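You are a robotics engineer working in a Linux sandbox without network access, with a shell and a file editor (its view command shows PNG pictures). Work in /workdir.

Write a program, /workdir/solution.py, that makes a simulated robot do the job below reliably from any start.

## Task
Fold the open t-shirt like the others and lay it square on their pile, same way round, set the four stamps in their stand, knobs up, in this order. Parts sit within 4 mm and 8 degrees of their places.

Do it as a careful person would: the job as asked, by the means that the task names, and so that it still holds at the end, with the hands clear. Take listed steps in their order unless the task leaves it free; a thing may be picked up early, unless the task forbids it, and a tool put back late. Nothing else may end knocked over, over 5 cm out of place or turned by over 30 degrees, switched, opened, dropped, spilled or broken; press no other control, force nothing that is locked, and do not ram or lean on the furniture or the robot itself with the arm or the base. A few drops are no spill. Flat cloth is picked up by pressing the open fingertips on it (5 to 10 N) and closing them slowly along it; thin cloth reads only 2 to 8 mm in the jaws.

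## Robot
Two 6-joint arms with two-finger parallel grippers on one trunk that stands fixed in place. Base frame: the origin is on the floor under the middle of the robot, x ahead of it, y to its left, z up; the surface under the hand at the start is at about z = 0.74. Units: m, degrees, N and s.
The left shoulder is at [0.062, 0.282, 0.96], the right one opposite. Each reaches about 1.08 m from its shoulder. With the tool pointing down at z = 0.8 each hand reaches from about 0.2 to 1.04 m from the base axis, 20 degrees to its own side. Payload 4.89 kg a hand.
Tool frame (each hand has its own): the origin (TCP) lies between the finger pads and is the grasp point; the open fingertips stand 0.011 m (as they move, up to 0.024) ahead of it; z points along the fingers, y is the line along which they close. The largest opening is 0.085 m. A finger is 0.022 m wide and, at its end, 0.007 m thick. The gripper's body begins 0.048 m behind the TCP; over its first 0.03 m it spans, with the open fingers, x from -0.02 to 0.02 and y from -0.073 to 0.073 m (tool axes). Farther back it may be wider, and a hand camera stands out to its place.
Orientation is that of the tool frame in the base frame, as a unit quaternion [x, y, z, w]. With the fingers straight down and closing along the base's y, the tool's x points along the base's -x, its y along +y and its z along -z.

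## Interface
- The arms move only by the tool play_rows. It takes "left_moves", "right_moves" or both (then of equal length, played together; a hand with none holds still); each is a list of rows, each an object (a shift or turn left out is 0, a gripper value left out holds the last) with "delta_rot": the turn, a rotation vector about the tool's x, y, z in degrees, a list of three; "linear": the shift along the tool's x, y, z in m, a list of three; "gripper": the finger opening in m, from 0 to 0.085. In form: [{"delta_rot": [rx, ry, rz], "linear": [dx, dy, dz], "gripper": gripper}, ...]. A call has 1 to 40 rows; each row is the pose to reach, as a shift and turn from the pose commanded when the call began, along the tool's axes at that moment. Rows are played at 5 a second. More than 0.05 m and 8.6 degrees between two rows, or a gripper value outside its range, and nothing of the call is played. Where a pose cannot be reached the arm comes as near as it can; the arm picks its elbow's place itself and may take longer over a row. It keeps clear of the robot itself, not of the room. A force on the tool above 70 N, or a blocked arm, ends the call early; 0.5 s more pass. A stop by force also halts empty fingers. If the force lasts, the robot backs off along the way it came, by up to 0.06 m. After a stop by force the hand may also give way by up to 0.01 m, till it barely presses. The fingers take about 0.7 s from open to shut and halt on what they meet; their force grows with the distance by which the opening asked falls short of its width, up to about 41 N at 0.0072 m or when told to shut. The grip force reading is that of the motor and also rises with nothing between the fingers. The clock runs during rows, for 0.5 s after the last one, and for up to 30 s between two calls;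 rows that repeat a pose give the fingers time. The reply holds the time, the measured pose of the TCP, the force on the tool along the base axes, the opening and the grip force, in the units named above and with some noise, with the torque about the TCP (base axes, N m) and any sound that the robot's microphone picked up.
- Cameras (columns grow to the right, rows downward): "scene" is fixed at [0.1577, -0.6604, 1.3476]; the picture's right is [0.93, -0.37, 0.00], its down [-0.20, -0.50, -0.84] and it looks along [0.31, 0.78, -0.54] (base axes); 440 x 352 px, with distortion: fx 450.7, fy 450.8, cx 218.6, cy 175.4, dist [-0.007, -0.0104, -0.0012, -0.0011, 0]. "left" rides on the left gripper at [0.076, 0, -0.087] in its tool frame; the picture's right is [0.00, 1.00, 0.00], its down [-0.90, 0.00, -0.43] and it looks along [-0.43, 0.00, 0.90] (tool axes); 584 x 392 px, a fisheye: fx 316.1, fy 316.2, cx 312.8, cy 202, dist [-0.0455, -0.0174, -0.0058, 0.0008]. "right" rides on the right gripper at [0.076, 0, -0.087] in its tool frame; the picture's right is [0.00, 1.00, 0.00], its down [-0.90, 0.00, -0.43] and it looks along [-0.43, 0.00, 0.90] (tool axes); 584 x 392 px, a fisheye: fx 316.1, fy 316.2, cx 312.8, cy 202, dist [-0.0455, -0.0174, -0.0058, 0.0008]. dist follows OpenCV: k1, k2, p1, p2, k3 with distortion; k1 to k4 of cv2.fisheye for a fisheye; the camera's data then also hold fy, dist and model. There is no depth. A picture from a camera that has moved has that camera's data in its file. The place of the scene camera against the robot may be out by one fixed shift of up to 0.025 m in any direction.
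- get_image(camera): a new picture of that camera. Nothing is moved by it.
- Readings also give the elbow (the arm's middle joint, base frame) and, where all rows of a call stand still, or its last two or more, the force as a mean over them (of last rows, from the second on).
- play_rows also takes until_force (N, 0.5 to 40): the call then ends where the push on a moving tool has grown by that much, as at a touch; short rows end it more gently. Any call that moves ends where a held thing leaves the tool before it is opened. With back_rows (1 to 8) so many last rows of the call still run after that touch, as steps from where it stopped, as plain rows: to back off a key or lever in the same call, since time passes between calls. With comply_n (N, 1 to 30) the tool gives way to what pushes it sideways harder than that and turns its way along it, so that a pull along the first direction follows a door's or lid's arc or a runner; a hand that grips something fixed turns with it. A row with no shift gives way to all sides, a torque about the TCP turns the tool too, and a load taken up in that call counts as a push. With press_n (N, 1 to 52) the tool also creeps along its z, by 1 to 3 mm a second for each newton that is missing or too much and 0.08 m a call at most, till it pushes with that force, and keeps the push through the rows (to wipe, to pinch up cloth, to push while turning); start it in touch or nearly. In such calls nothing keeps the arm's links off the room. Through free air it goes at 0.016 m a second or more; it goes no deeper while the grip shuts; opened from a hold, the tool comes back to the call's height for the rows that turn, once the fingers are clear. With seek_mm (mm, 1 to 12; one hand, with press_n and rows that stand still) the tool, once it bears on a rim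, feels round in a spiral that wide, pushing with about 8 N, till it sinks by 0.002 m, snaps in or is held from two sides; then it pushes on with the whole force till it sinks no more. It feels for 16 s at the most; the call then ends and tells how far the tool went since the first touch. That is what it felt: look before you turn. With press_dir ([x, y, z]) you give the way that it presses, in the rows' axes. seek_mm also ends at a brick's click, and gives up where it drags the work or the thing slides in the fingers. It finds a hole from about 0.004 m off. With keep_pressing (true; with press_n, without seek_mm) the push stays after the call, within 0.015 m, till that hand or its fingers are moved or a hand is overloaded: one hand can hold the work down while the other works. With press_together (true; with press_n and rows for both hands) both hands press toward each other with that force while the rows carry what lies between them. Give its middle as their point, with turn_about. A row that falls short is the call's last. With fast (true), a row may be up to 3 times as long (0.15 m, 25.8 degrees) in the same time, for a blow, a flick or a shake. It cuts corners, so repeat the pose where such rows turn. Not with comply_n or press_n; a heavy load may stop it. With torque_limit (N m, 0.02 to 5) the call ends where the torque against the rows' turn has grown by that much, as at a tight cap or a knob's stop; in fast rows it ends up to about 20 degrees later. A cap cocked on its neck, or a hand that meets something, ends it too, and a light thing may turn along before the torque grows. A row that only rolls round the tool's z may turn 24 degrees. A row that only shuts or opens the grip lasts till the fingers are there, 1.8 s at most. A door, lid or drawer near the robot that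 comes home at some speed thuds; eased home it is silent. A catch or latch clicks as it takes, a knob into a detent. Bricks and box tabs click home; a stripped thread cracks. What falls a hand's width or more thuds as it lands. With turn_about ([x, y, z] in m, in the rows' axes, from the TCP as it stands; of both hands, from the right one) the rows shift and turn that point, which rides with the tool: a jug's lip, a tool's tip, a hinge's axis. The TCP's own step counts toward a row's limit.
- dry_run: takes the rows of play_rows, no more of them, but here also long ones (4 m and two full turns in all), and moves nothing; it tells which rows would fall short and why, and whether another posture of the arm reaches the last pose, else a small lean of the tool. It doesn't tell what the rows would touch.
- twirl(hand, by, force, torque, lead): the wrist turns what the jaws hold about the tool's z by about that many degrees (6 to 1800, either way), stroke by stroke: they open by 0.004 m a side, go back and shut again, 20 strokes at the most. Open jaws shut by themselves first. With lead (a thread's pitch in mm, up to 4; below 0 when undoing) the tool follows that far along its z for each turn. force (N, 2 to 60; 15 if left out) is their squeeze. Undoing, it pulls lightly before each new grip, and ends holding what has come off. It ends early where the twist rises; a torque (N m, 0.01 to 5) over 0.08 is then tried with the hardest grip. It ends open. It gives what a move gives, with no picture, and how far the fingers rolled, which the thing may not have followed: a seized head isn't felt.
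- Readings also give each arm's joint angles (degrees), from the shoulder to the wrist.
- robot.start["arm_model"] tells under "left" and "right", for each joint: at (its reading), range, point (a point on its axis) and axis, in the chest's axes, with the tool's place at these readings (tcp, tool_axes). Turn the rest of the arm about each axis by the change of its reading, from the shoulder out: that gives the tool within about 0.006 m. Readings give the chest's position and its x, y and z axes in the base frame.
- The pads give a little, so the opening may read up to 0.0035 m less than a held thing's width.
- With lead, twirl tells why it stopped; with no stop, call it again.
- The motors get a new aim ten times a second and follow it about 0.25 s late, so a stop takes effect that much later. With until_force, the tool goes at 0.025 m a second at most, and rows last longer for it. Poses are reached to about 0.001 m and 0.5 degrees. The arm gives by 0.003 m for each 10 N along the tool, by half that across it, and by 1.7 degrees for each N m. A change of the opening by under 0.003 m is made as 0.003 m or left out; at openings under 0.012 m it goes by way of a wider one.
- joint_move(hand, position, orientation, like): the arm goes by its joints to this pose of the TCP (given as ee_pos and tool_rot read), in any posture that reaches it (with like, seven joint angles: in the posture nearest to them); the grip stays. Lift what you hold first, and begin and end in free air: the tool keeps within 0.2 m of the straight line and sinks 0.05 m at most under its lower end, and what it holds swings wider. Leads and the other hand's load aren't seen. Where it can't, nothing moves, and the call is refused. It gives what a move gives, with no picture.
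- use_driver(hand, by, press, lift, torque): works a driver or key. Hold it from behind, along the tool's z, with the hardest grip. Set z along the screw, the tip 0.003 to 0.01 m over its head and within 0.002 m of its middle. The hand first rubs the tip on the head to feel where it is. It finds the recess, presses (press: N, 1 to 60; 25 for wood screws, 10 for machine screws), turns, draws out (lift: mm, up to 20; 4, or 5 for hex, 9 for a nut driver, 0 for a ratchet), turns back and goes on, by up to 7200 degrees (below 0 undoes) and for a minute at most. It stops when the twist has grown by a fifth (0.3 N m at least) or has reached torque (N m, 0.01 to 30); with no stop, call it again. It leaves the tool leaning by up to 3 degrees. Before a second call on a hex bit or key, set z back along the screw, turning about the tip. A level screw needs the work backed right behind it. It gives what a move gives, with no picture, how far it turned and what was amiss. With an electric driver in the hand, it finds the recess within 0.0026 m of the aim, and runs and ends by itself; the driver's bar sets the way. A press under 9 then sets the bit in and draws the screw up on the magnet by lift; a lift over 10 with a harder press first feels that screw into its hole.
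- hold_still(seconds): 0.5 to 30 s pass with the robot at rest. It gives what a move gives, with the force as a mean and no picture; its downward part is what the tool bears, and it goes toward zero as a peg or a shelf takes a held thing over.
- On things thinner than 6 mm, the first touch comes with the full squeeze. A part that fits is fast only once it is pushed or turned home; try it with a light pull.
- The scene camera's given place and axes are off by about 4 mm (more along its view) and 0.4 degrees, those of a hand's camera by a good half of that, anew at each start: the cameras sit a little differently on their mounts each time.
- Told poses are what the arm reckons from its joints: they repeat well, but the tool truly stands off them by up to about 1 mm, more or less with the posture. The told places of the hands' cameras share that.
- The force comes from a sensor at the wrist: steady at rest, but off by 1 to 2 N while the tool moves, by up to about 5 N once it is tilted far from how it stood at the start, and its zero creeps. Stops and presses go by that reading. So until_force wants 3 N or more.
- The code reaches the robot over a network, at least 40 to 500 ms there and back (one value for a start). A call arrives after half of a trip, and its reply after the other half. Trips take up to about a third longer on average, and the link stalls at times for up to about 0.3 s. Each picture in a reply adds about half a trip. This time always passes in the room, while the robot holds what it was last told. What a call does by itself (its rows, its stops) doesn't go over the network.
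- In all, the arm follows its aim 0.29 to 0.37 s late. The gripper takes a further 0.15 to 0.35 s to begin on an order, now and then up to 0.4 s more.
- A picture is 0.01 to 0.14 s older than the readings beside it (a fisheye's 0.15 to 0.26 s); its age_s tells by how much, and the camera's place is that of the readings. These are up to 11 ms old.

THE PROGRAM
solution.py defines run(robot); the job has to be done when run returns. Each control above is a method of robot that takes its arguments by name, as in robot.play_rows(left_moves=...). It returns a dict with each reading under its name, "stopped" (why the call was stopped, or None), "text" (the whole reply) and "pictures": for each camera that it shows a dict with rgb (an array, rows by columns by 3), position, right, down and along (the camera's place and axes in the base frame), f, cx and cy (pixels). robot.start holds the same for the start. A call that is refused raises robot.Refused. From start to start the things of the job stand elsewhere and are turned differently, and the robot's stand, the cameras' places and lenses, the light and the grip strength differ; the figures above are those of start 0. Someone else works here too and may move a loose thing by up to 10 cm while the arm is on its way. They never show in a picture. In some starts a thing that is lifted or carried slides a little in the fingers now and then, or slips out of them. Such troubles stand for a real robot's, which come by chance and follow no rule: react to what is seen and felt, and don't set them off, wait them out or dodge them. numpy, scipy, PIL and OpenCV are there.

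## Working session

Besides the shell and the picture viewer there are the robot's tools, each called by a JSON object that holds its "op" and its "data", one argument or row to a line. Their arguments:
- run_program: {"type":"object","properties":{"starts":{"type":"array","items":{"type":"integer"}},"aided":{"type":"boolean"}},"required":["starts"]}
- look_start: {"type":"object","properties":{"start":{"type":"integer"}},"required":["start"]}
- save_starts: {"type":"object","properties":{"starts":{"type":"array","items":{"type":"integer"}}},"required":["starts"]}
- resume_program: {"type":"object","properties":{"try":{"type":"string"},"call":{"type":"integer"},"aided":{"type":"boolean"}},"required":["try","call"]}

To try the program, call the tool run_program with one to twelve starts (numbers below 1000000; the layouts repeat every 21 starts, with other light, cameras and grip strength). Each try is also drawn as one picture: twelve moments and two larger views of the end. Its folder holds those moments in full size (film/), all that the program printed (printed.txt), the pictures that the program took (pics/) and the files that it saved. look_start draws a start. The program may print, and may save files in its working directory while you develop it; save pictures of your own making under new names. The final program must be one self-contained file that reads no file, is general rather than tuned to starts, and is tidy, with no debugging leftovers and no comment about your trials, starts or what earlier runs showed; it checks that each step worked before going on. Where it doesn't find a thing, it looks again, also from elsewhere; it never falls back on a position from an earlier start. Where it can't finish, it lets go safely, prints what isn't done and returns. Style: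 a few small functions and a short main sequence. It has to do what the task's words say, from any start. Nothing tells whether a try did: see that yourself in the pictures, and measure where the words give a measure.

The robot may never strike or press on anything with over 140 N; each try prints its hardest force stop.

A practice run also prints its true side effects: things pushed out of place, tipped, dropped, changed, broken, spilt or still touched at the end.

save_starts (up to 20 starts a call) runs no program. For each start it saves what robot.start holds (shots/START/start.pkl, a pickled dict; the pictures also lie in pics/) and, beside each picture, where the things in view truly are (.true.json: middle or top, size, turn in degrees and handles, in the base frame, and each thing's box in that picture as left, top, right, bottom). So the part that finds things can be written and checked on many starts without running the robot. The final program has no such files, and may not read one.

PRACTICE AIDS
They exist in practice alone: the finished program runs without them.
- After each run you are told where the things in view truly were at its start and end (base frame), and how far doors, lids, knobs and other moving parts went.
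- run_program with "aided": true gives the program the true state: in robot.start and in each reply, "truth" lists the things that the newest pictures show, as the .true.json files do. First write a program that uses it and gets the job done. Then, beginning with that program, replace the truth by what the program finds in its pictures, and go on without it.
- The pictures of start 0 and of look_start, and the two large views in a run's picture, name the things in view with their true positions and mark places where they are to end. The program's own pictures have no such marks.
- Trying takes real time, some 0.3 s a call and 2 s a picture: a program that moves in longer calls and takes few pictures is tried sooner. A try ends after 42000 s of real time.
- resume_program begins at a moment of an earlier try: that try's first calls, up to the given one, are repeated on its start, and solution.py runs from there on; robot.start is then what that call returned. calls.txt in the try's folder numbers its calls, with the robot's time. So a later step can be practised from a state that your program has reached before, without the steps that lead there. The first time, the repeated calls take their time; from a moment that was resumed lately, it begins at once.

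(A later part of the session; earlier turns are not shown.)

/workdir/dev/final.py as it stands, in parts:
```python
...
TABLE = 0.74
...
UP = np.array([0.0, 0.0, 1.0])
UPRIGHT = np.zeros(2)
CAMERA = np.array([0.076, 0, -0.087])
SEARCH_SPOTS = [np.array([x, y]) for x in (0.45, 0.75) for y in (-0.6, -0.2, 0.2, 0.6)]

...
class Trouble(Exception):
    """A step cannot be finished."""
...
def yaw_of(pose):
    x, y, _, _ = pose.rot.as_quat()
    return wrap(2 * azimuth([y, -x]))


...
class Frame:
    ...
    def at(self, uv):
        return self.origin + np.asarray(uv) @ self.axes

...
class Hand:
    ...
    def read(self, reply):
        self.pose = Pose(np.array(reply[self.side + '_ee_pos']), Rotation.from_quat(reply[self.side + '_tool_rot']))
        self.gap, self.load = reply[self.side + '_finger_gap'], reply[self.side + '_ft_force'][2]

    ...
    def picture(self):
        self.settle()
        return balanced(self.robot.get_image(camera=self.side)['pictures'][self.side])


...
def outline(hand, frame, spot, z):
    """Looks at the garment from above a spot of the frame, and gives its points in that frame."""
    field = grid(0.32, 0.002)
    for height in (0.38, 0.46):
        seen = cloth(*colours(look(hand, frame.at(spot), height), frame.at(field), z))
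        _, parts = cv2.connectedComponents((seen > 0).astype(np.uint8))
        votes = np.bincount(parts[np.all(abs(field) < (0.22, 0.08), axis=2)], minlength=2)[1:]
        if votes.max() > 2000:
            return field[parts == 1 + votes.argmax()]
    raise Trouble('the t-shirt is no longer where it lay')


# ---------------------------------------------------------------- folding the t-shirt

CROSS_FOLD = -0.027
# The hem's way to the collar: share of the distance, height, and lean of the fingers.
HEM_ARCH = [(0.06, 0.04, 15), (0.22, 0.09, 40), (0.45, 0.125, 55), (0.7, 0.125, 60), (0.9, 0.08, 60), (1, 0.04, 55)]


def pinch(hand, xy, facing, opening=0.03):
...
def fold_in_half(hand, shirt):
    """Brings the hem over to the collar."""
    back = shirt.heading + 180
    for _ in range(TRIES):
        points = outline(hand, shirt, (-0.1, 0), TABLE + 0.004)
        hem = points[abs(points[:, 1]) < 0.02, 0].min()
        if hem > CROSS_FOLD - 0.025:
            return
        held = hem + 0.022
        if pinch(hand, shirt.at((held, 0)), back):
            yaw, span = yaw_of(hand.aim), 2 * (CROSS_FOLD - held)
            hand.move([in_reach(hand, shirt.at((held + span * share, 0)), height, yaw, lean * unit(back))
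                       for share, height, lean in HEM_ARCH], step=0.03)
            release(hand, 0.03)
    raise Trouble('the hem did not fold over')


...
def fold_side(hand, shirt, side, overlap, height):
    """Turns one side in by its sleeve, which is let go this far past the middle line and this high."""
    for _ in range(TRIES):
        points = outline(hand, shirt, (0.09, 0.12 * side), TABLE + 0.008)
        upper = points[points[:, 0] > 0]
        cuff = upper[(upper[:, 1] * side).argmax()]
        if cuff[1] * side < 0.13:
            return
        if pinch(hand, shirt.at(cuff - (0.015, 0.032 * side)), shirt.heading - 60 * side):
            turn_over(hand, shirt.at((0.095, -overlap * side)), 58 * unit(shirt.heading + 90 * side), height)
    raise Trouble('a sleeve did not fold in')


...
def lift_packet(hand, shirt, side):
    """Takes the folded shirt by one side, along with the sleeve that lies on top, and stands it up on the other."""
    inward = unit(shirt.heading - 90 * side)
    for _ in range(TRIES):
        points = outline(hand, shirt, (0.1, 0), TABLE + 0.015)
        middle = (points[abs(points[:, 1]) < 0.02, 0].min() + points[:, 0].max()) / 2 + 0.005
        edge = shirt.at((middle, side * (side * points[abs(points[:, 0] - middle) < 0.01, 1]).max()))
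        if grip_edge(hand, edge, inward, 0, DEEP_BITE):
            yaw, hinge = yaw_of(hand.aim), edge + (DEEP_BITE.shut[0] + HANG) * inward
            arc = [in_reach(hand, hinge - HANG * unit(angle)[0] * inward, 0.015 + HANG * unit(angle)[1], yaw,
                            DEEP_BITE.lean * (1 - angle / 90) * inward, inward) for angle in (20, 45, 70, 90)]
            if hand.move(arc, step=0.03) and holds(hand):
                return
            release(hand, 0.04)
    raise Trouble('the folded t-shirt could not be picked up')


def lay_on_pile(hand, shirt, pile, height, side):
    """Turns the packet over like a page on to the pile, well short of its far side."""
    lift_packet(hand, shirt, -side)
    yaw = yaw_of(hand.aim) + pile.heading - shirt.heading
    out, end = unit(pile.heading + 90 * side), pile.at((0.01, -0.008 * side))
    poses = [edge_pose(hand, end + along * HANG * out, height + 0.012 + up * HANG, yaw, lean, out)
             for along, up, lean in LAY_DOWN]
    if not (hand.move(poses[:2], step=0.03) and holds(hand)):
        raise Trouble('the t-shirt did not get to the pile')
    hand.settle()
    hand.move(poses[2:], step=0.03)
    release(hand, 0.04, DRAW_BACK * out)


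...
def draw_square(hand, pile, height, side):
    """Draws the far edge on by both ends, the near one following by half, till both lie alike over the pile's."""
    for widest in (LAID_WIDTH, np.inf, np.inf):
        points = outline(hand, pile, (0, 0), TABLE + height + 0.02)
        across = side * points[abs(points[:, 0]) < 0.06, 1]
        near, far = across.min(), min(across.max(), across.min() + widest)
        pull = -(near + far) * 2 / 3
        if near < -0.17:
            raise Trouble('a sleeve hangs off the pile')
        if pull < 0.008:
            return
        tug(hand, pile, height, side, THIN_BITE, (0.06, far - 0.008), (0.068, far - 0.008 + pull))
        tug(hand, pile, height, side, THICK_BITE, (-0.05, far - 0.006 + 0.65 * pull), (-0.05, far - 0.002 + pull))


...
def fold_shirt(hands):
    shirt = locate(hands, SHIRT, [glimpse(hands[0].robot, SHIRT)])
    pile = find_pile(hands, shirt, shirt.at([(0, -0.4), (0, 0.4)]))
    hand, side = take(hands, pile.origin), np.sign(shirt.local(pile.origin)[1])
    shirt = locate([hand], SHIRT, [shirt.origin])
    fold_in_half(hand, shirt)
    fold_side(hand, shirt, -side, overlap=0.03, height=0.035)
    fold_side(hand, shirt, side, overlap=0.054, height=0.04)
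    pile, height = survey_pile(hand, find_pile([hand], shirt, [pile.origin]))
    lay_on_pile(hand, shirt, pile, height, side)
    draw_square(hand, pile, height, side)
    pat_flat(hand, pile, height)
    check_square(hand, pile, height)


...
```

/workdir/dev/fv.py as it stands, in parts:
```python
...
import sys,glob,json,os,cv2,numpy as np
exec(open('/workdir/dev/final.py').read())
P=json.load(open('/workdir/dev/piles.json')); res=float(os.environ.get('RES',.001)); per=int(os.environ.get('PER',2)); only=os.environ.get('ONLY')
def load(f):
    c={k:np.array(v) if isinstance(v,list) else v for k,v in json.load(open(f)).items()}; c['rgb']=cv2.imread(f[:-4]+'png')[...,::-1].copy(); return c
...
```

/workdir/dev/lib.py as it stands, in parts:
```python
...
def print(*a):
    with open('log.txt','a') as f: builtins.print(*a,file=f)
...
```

View /workdir/out/m.png

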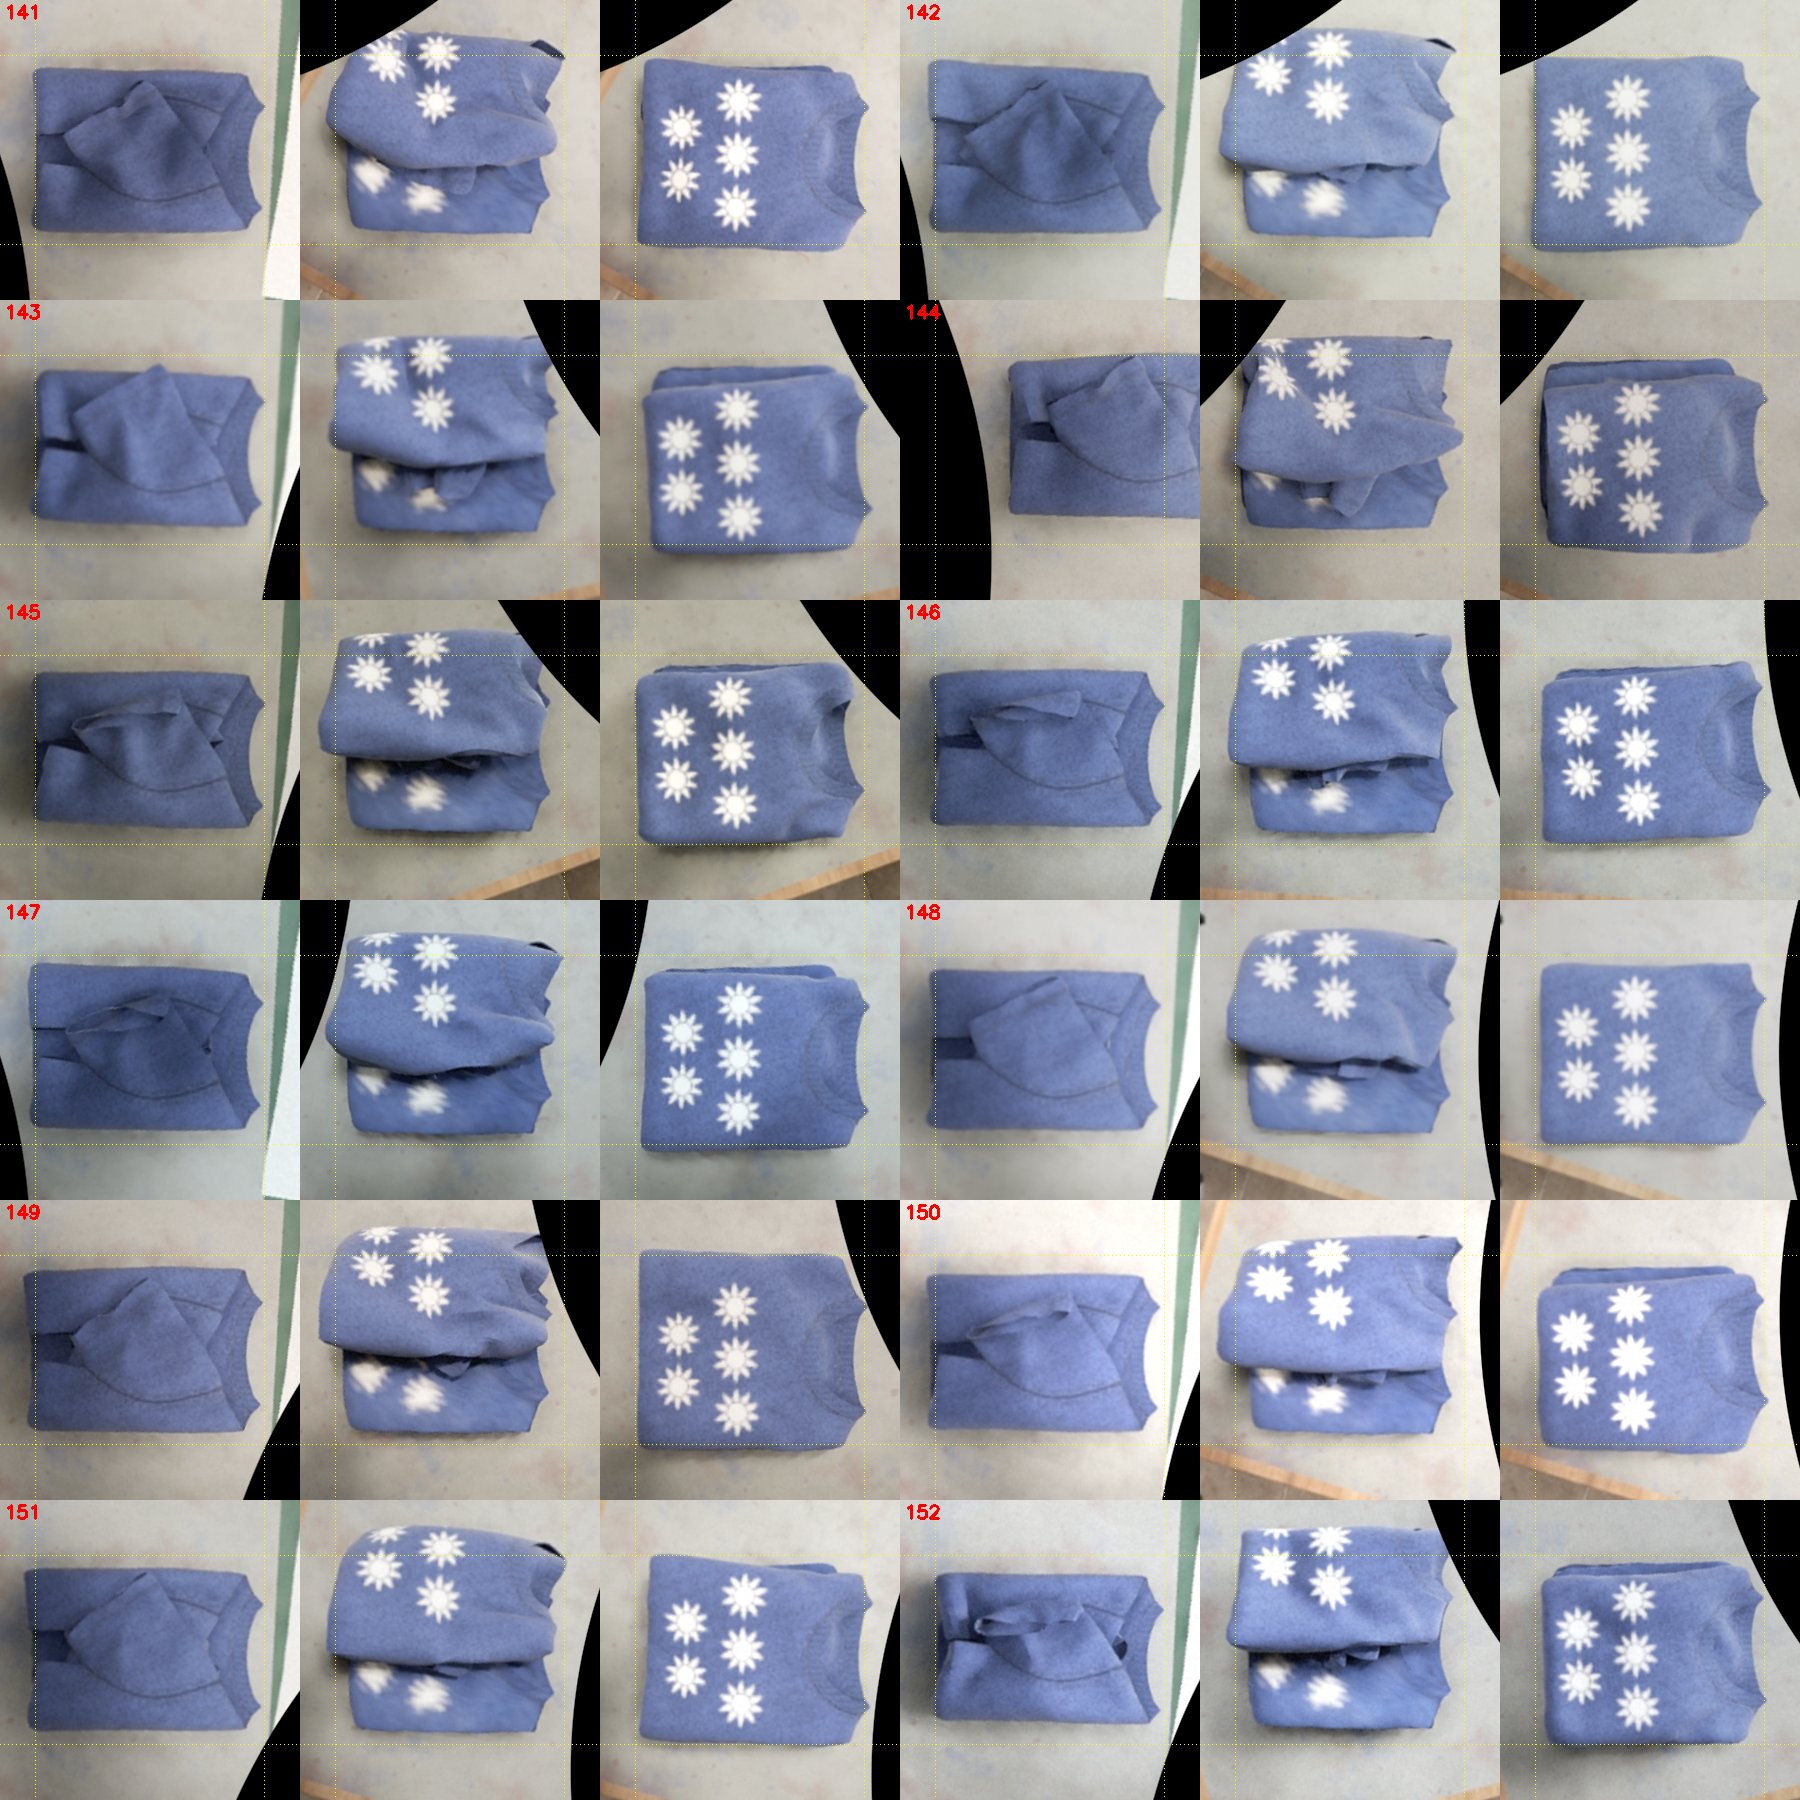

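```bash
cd /workdir; cp solution.py dev/final_031.py; ONLY=1 RES=.0006 PER=4 python3 dev/fv.py 031 $(seq 141 152) >/dev/null
```

```text
(no output)
```

View /workdir/out/m.png

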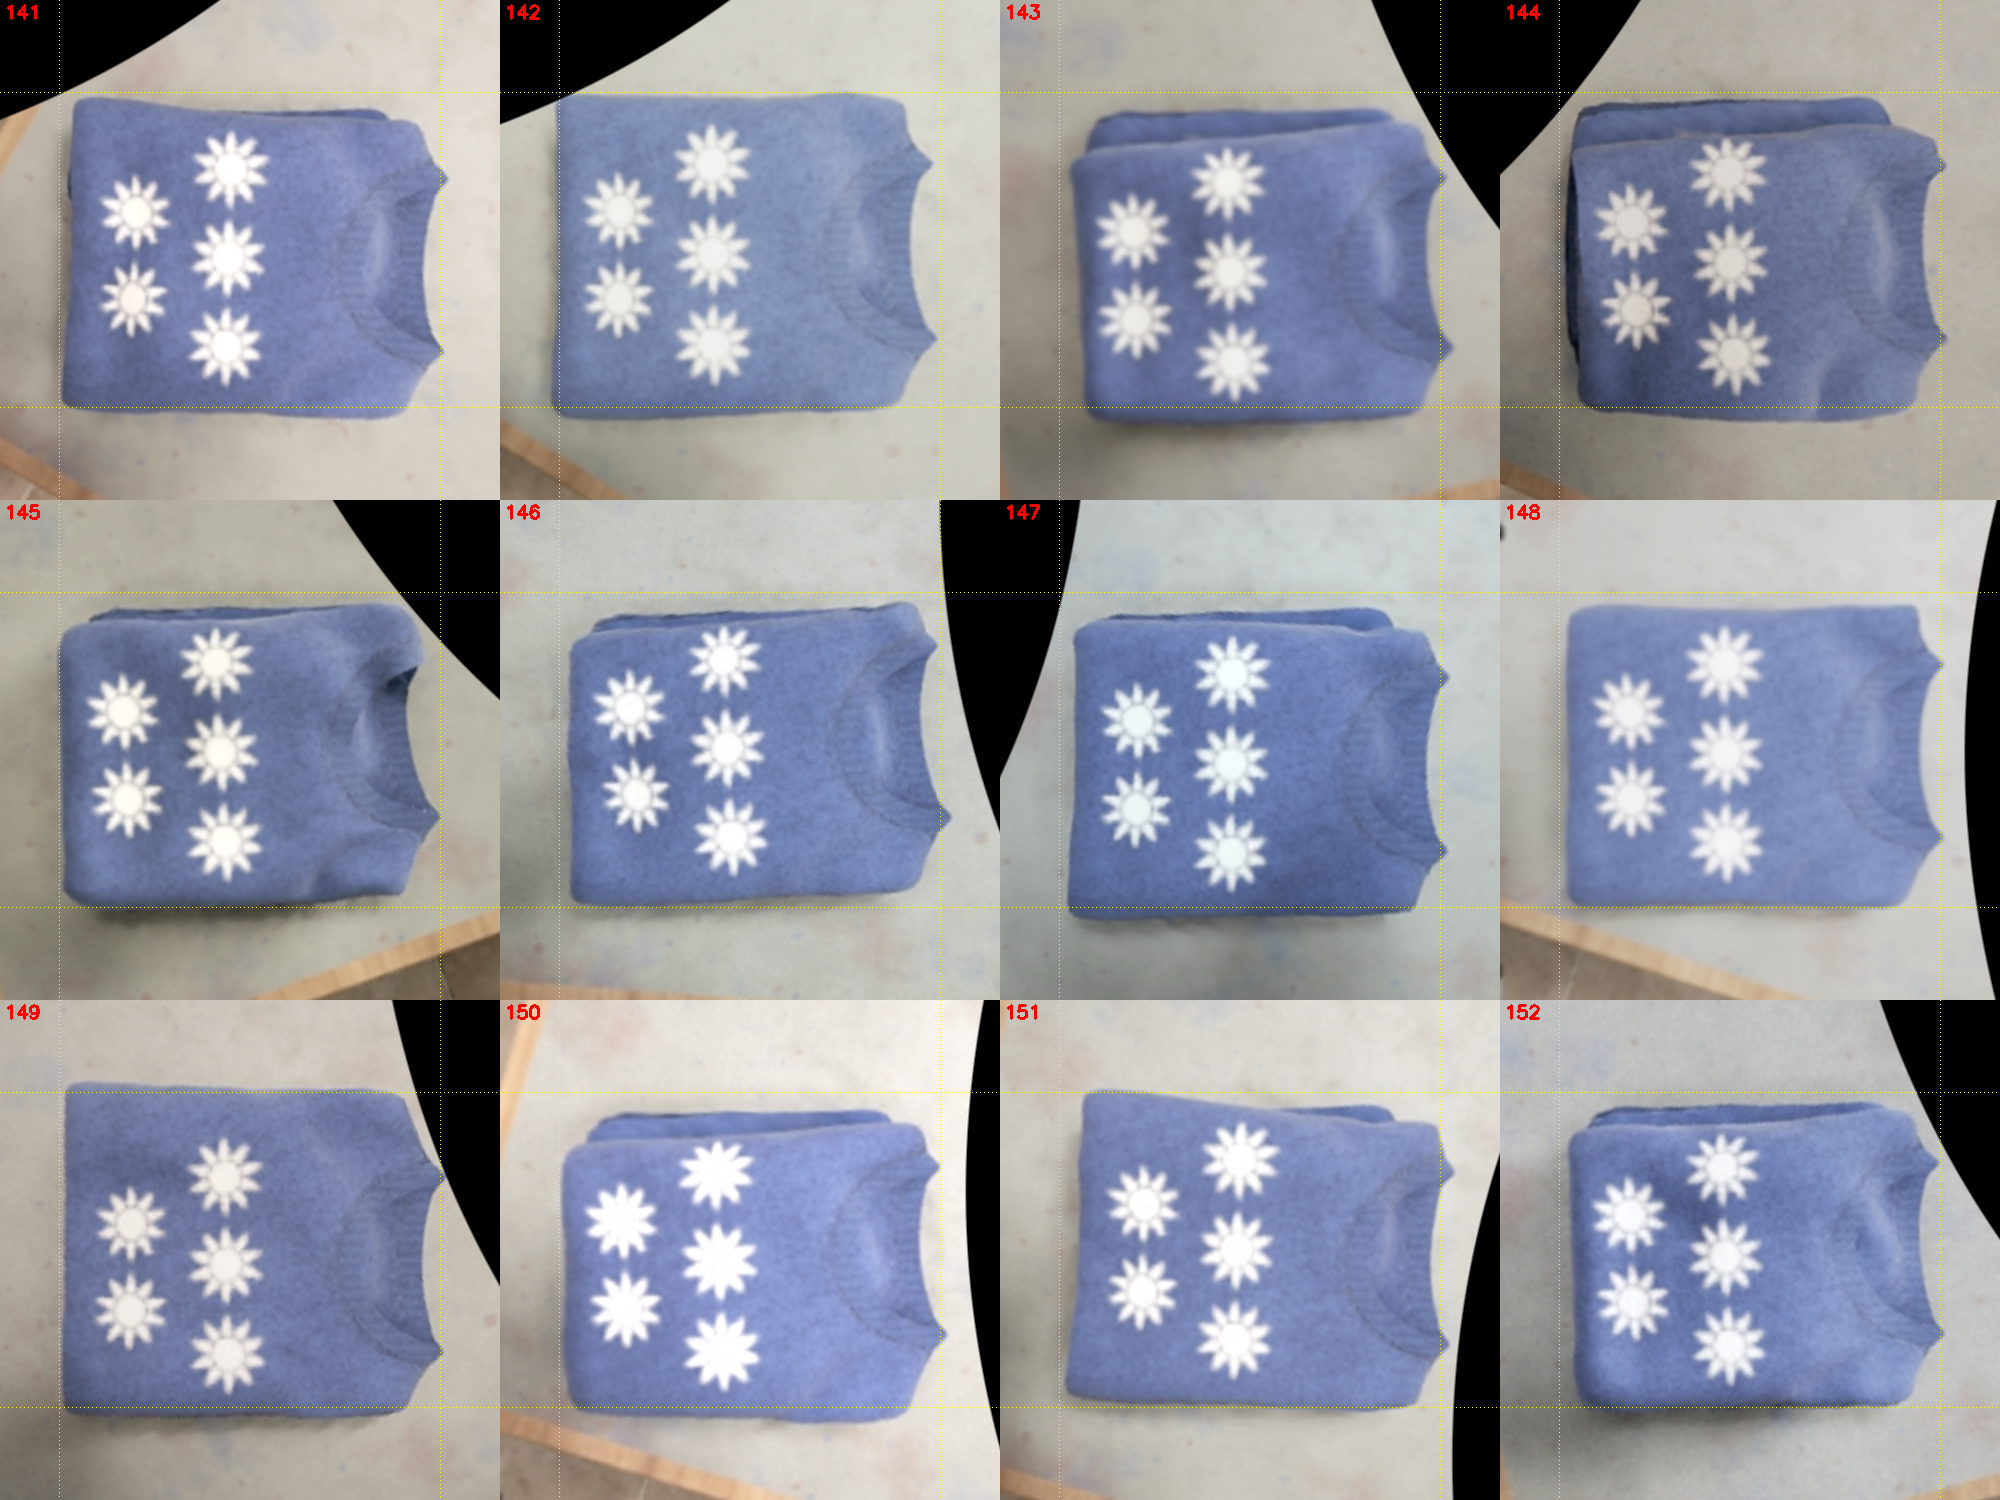

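View /workdir/runs/031_start143/film.png

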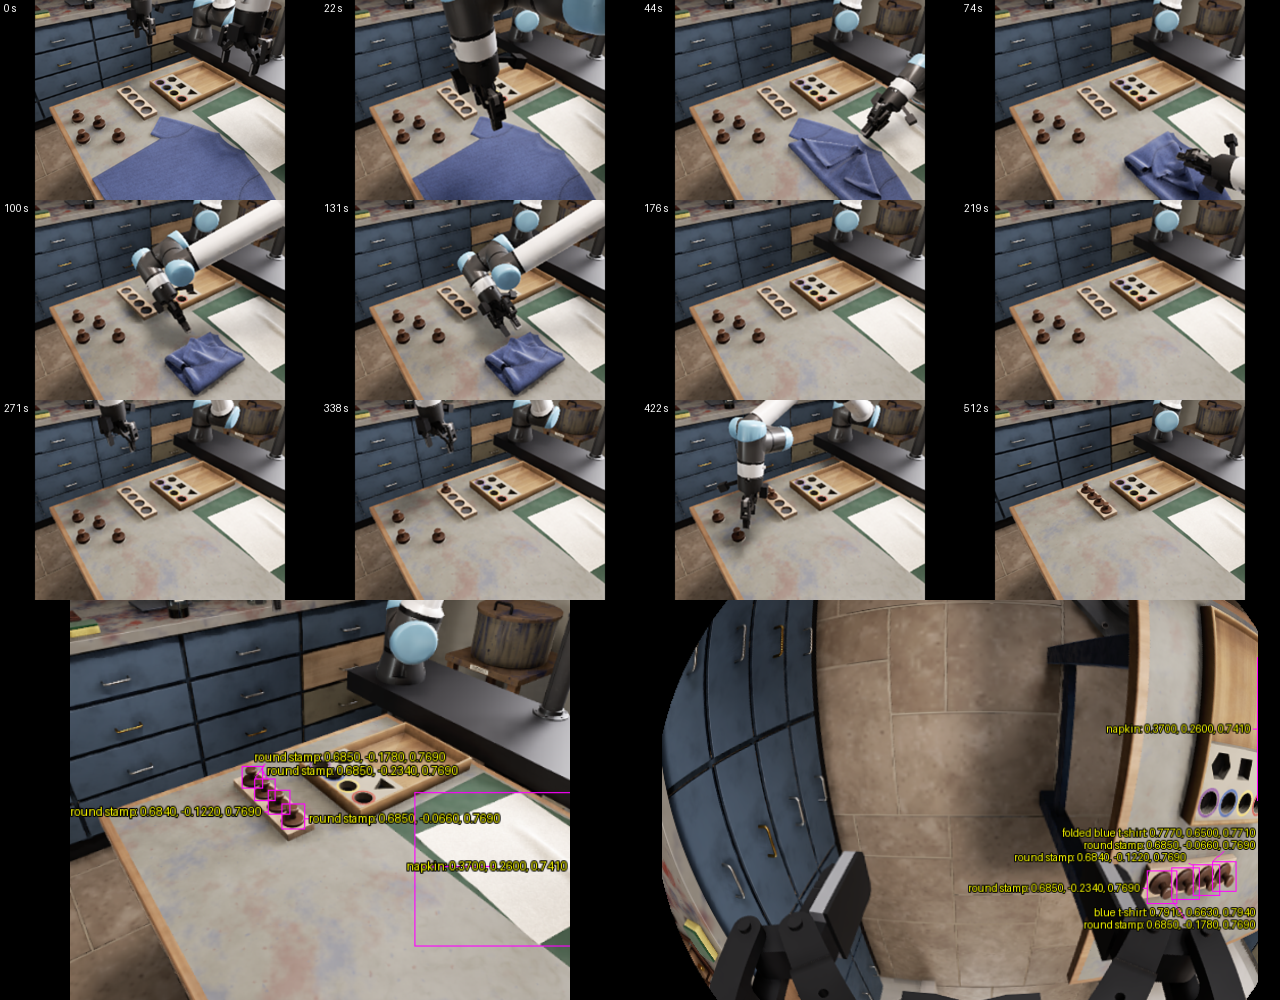

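```bash
cd /workdir; cat > dev/seq.py <<'E'
# seq.py batch starts : one letter per picture. S shirt area, P pile, o stand overview, . close look, ? elsewhere
import sys,glob,json,os,numpy as np
P=json.load(open('/workdir/dev/piles.json'))
for s in sys.argv[2:]:
    d=f'/workdir/runs/{sys.argv[1]}_start{s}'; x,y,_=P[str(int(s)%21)]
    T={int(l.split()[0]):float(l.split()[1]) for l in open(d+'/calls.txt')}
    C=sorted((int(os.path.basename(f).split('_')[0]),json.load(open(f))['position']) for f in glob.glob(d+'/pics/*.json') if '000_' not in f)
    near=[i for i,c in enumerate(C) if np.hypot(c[1][0]-x,c[1][1]-y)<.13]; out=''
    last=None
    for i,(n,p) in enumerate(C):
        if i<=near[-1]: out+='P' if i in near else 'S'
        elif p[2]<1.0: out+='.'
        else: out+='o' if last is None or np.hypot(p[0]-last[0],p[1]-last[1])<.05 or i<near[-1]+3 else '?'; last=p if out[-1]=='o' else last
    print(s,out,'shirt done at',T.get(C[near[-1]][0]),'end',max(T.values()))
E
python3 dev/seq.py 031 $(seq 141 152); python3 - <<'E'
import glob,cv2,numpy as np
F=sorted(f for f in glob.glob('/workdir/runs/031_start143/pics/*.png') if '000_' not in f); print([f[-12:-4] for f in F[:20]])
cv2.imwrite('/workdir/out/m.png',np.vstack([np.hstack([cv2.imread(f)[60:392,120:500] for f in F[i:i+4]]) for i in (8,12)]))
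E
sed -n 105,165p runs/031_start143/calls.txt | awk '{printf "%s:%s:%s ",$1,$2,substr($4,1,1)}'
```

```text
141 SPPSSSSSSSPPSPPPo..ooo..ooo..ooo.?..ooo.?..oo shirt done at 222.2 end 359.4
142 SPSSSSSSSPPSPPPo..ooo..ooo..ooo..ooo.?..oo shirt done at 254.4 end 399.8
143 SPSSSSSSSPPSPPPo..ooo..ooo..ooo.ooo..ooo.?..oo shirt done at 303.8 end 512.0
144 SPSSSSSSSPPSPPPoo..ooo..ooo..oooo..oooo..oo shirt done at 228.7 end 378.4
145 SPSSSSSSSPPSPPPo..ooo..ooo..ooo..ooo?..oo shirt done at 229.2 end 360.1
146 SPSSSSSSSPPSPPPo..ooo..ooo..ooo..ooo?..oo shirt done at 241.9 end 380.1
147 SPSSSSSSSPPSPPPo..ooo..ooo..ooo?..ooo?..oo shirt done at 233.4 end 375.1
148 SPSSSSSSSPPSPPPo..ooo..ooo..ooo..ooo?..oo shirt done at 253.4 end 393.3
149 SPSSSSSSSPPSPPPo..ooo.ooo..ooo..ooo..ooo..oo shirt done at 270.6 end 440.2
150 SPPSSSSSSSPPSPPPo..ooo..ooo..ooo..ooo..oo shirt done at 288.2 end 446.8
151 SPSSSSSSSPPSPPPo..ooo..ooo..ooo.ooo..ooo?..oo shirt done at 250.5 end 418.2
152 SPSSSSSSSPPSPPPo..ooo..ooo..ooo..ooo?..oo shirt done at 248.5 end 381.9
['006_left', '011_left', '017_left', '023_left', '046_left', '050_left', '065_left', '069_left', '083_left', '088_left', '093_left', '103_left', '133_left', '204_left', '249_left', '55_right', '59_right', '63_right', '68_right', '72_right']
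105:152.6:p 106:152.9:d 107:153.3:d 108:156.3:p 109:157.5:p 110:157.8:g 111:158.3:d 112:160.8:p 113:162.2:p 114:163.3:p 115:166.2:p 116:168.2:p 117:168.5:d 118:170.2:p 119:171.6:p 120:172.7:p 121:175.6:p 122:175.9:d 123:176.3:d 124:176.7:d 125:177.0:d 126:177.4:d 127:177.7:d 128:177.9:d 129:178.2:d 130:178.6:d 131:181.3:p 132:183.6:p 133:183.9:d 134:186.6:p 135:187.9:p 136:189.1:p 137:192.0:p 138:192.3:d 139:192.6:d 140:192.9:d 141:193.2:d 142:193.5:d 143:193.8:d 144:194.2:d 145:194.5:d 146:194.9:d 147:195.2:d 148:195.6:d 149:195.9:d 150:196.2:d 151:196.5:d 152:197.0:d 153:197.3:d 154:197.6:d 155:197.9:d 156:198.2:d 157:198.5:d 158:198.8:d 159:199.1:d 160:199.4:d 161:199.8:d 162:200.0:d 163:200.5:d 164:200.8:d 165:201.2:d 
```

View /workdir/out/m.png

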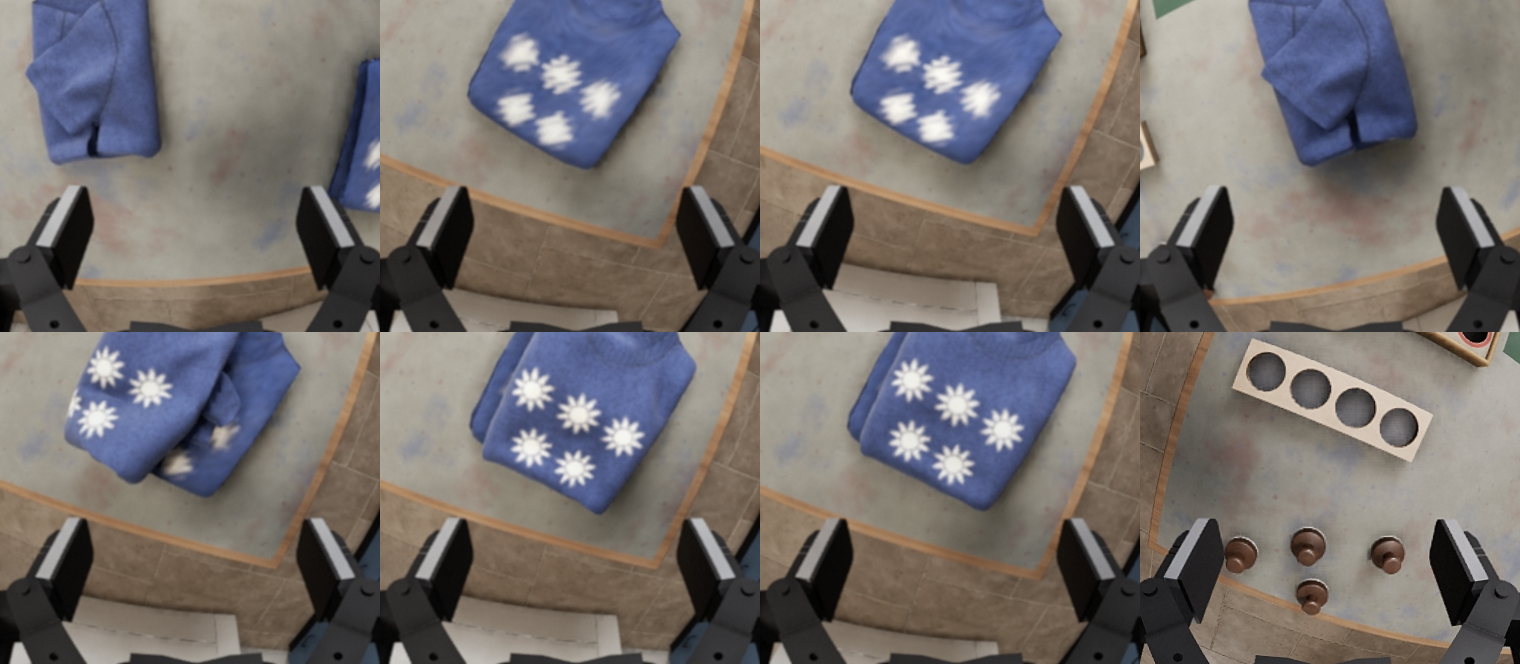

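```bash
cd /workdir; python3 - <<'E'
import glob,cv2,numpy as np,json,os,re
rows=[]
for s in (143,149,151):
    d=f'/workdir/runs/031_start{s}'
    C=sorted((int(os.path.basename(f).split('_')[0]),f) for f in glob.glob(d+'/pics/*.json') if '000_' not in f)
    z=''.join('.' if json.load(open(f))['position'][2]<1 else 'o' for n,f in C); i=re.search(r'o\.o',z).start()
    ims=[cv2.imread(C[k][1][:-4]+'png')[:,60:540] for k in (i,i+1,i+2)]; cv2.putText(ims[0],str(s),(5,20),0,.7,(0,0,255),2); rows.append(np.hstack(ims))
    L=open(d+'/calls.txt').read().split('\n'); print(s,' '.join('%s:%s'%(l.split()[1],l.split()[3][0]) for l in L[C[i+1][0]-1:C[i+2][0]]))
cv2.imwrite('/workdir/out/m.png',np.vstack(rows))
E
```

```text
143 438.2:p 438.5:g 440.6:p 441.8:p 442.9:p 444.7:p 446.4:p 447.8:p 448.1:d 450.7:p 451.9:p 452.2:g 452.8:d 454.6:p 455.8:p
149 309.0:p 310.1:p 311.1:p 313.0:p 314.6:p 315.9:p 316.1:d 318.8:p 319.8:p 320.1:g 320.6:d 322.2:p 323.3:p
151 363.2:p 364.2:p 366.0:p 367.5:p 368.7:p 368.9:d 371.3:p 372.4:p 372.5:g 372.9:d 374.5:p 375.6:p 375.7:g 376.0:d 377.7:p
```

View /workdir/out/m.png

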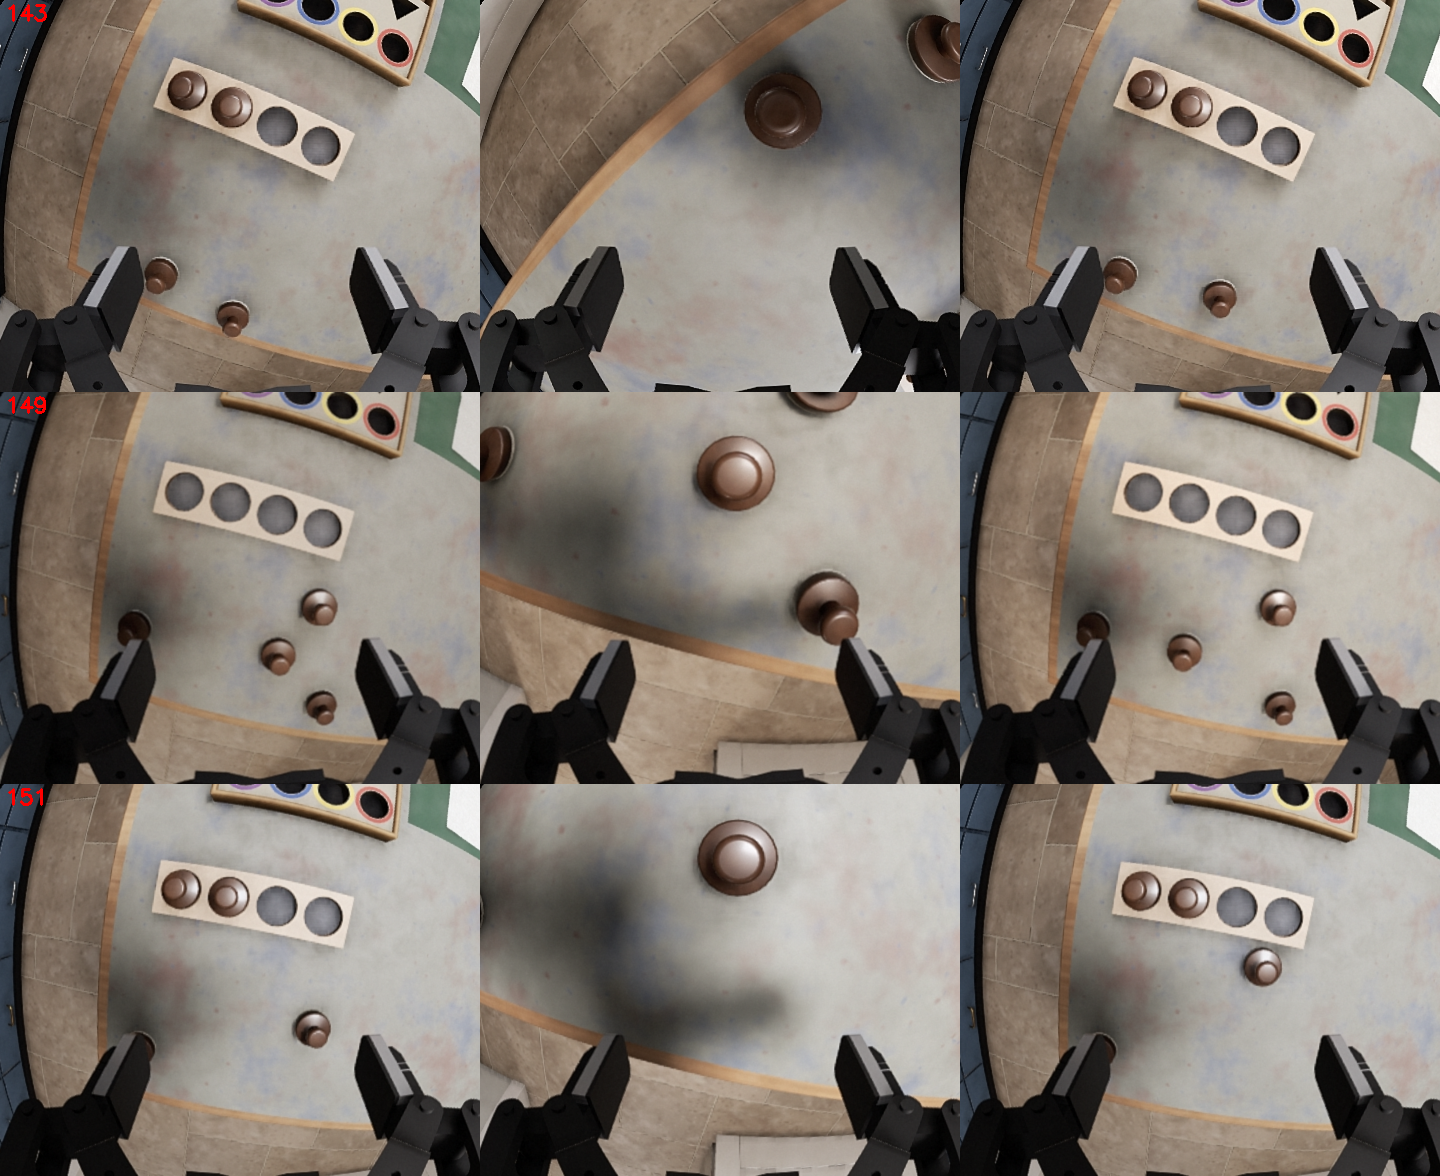

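```bash
cd /workdir; python3 - <<'E'
s=open('dev/final.py').read()
def rep(a,b):
    global s
    assert s.count(a)==1,(a,s.count(a)); s=s.replace(a,b)
rep('''    raise Trouble('the t-shirt is no longer where it lay')
''','''    raise Trouble('the t-shirt is no longer where it lay')


def span(points, axis, at, half_width):
    """The least and greatest reach of the points along the axis, within a band whose middle lies across it at at."""
    band = points[abs(points[:, 1 - axis] - at) < half_width, axis]
    if not band.size:
        raise Trouble('the t-shirt is out of shape')
    return np.array([band.min(), band.max()])
'''.replace("def span(points, axis, at, half_width)","def span(points, axis, middle, half_width)").replace("within a band whose middle lies across it at at.","in a band that runs along it.").replace("axis] - at)","axis] - middle)"))
rep('''        points = outline(hand, shirt, (-0.1, 0), TABLE + 0.004)
        hem = points[abs(points[:, 1]) < 0.02, 0].min()
''','''        hem, _ = span(outline(hand, shirt, (-0.1, 0), TABLE + 0.004), ALONG, 0, 0.02)
''')
rep("yaw, span = yaw_of(hand.aim), 2 * (CROSS_FOLD - held)","yaw, stride = yaw_of(hand.aim), 2 * (CROSS_FOLD - held)")
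rep("held + span * share","held + stride * share")
rep('''        upper = points[points[:, 0] > 0]
        cuff = upper[(upper[:, 1] * side).argmax()]
''','''        cuff = points[np.where(points[:, 0] > 0, points[:, 1] * side, 0).argmax()]
''')
rep('''        middle = (points[abs(points[:, 1]) < 0.02, 0].min() + points[:, 0].max()) / 2 + 0.005
        edge = shirt.at((middle, side * (side * points[abs(points[:, 0] - middle) < 0.01, 1]).max()))
''','''        middle = (span(points, ALONG, 0, 0.02)[0] + points[:, 0].max()) / 2 + 0.005
        edge = shirt.at((middle, side * max(side * span(points, ACROSS, middle, 0.01))))
''')
rep('''        points = outline(hand, pile, (0, 0), TABLE + height + 0.02)
        across = side * points[abs(points[:, 0]) < 0.06, 1]
        near, far = across.min(), min(across.max(), across.min() + widest)
        pull = -(near + far) * 2 / 3
''','''        near, far = sorted(side * span(outline(hand, pile, (0, 0), TABLE + height + 0.02), ACROSS, 0, 0.06))
        far = min(far, near + widest)
        pull = -(near + far) / 1.7
''')
rep("if near < -0.17:","if near < -0.18:")
rep("if pull < 0.008:","if pull < 0.01:")
rep("the near one following by half, till both lie alike over the pile's.","the near one partly following, till both lie alike over the pile's.")
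rep("pile.at((0.01, -0.008 * side))","pile.at((0.01, -0.016 * side))")
rep("overlap=0.054","overlap=0.053")
rep("UPRIGHT = np.zeros(2)\n","UPRIGHT = np.zeros(2)\nALONG, ACROSS = 0, 1\n")
open('dev/final.py','w').write(s)
E
cp dev/final.py solution.py; awk 'length>120{print FNR": "length}' solution.py; grep -n -A7 "^def span" solution.py; python3 dev/t9.py 030_start135 027_start66 2>&1 | cut -c1-100 | head -17
```

```text
397:def span(points, axis, middle, half_width):
398-    """The least and greatest reach of the points along the axis, in a band that runs along it."""
399-    band = points[abs(points[:, 1 - axis] - middle) < half_width, axis]
400-    if not band.size:
401-        raise Trouble('the t-shirt is out of shape')
402-    return np.array([band.min(), band.max()])
403-
404-
pic /snap01_look.pkl ['locate', 'sightings']
pic /snap02_look.pkl ['find_pile', 'locate', 'sightings']
pic /snap01_look.pkl ['locate', 'sightings']
pic /snap03_flat.pkl fold_in_half
pic /snap04_flat.pkl fold_in_half
pic /snap05_half.pkl fold_side
pic /snap06_half.pkl fold_side
pic /snap07_half.pkl fold_side
pic /snap08_half.pkl fold_side
pic /snap10_pile.pkl ['find_pile', 'locate', 'sightings']
pic /snap10_pile.pkl survey_pile
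pic nap11_packet.pkl lift_packet
pic 5/snap15_pre.pkl draw_square
pic 5/snap21_mid.pkl draw_square
pic 5/snap22_fin.pkl check_square
pic /snap25_look.pkl 0.136 ['set_stamps', 'set_stamps', 'locate', 'sightings', 'look']
pic /snap34_look.pkl 0.043 ['set_stamps', 'set_stamps', 'camera_bias', 'pinpoint']
```

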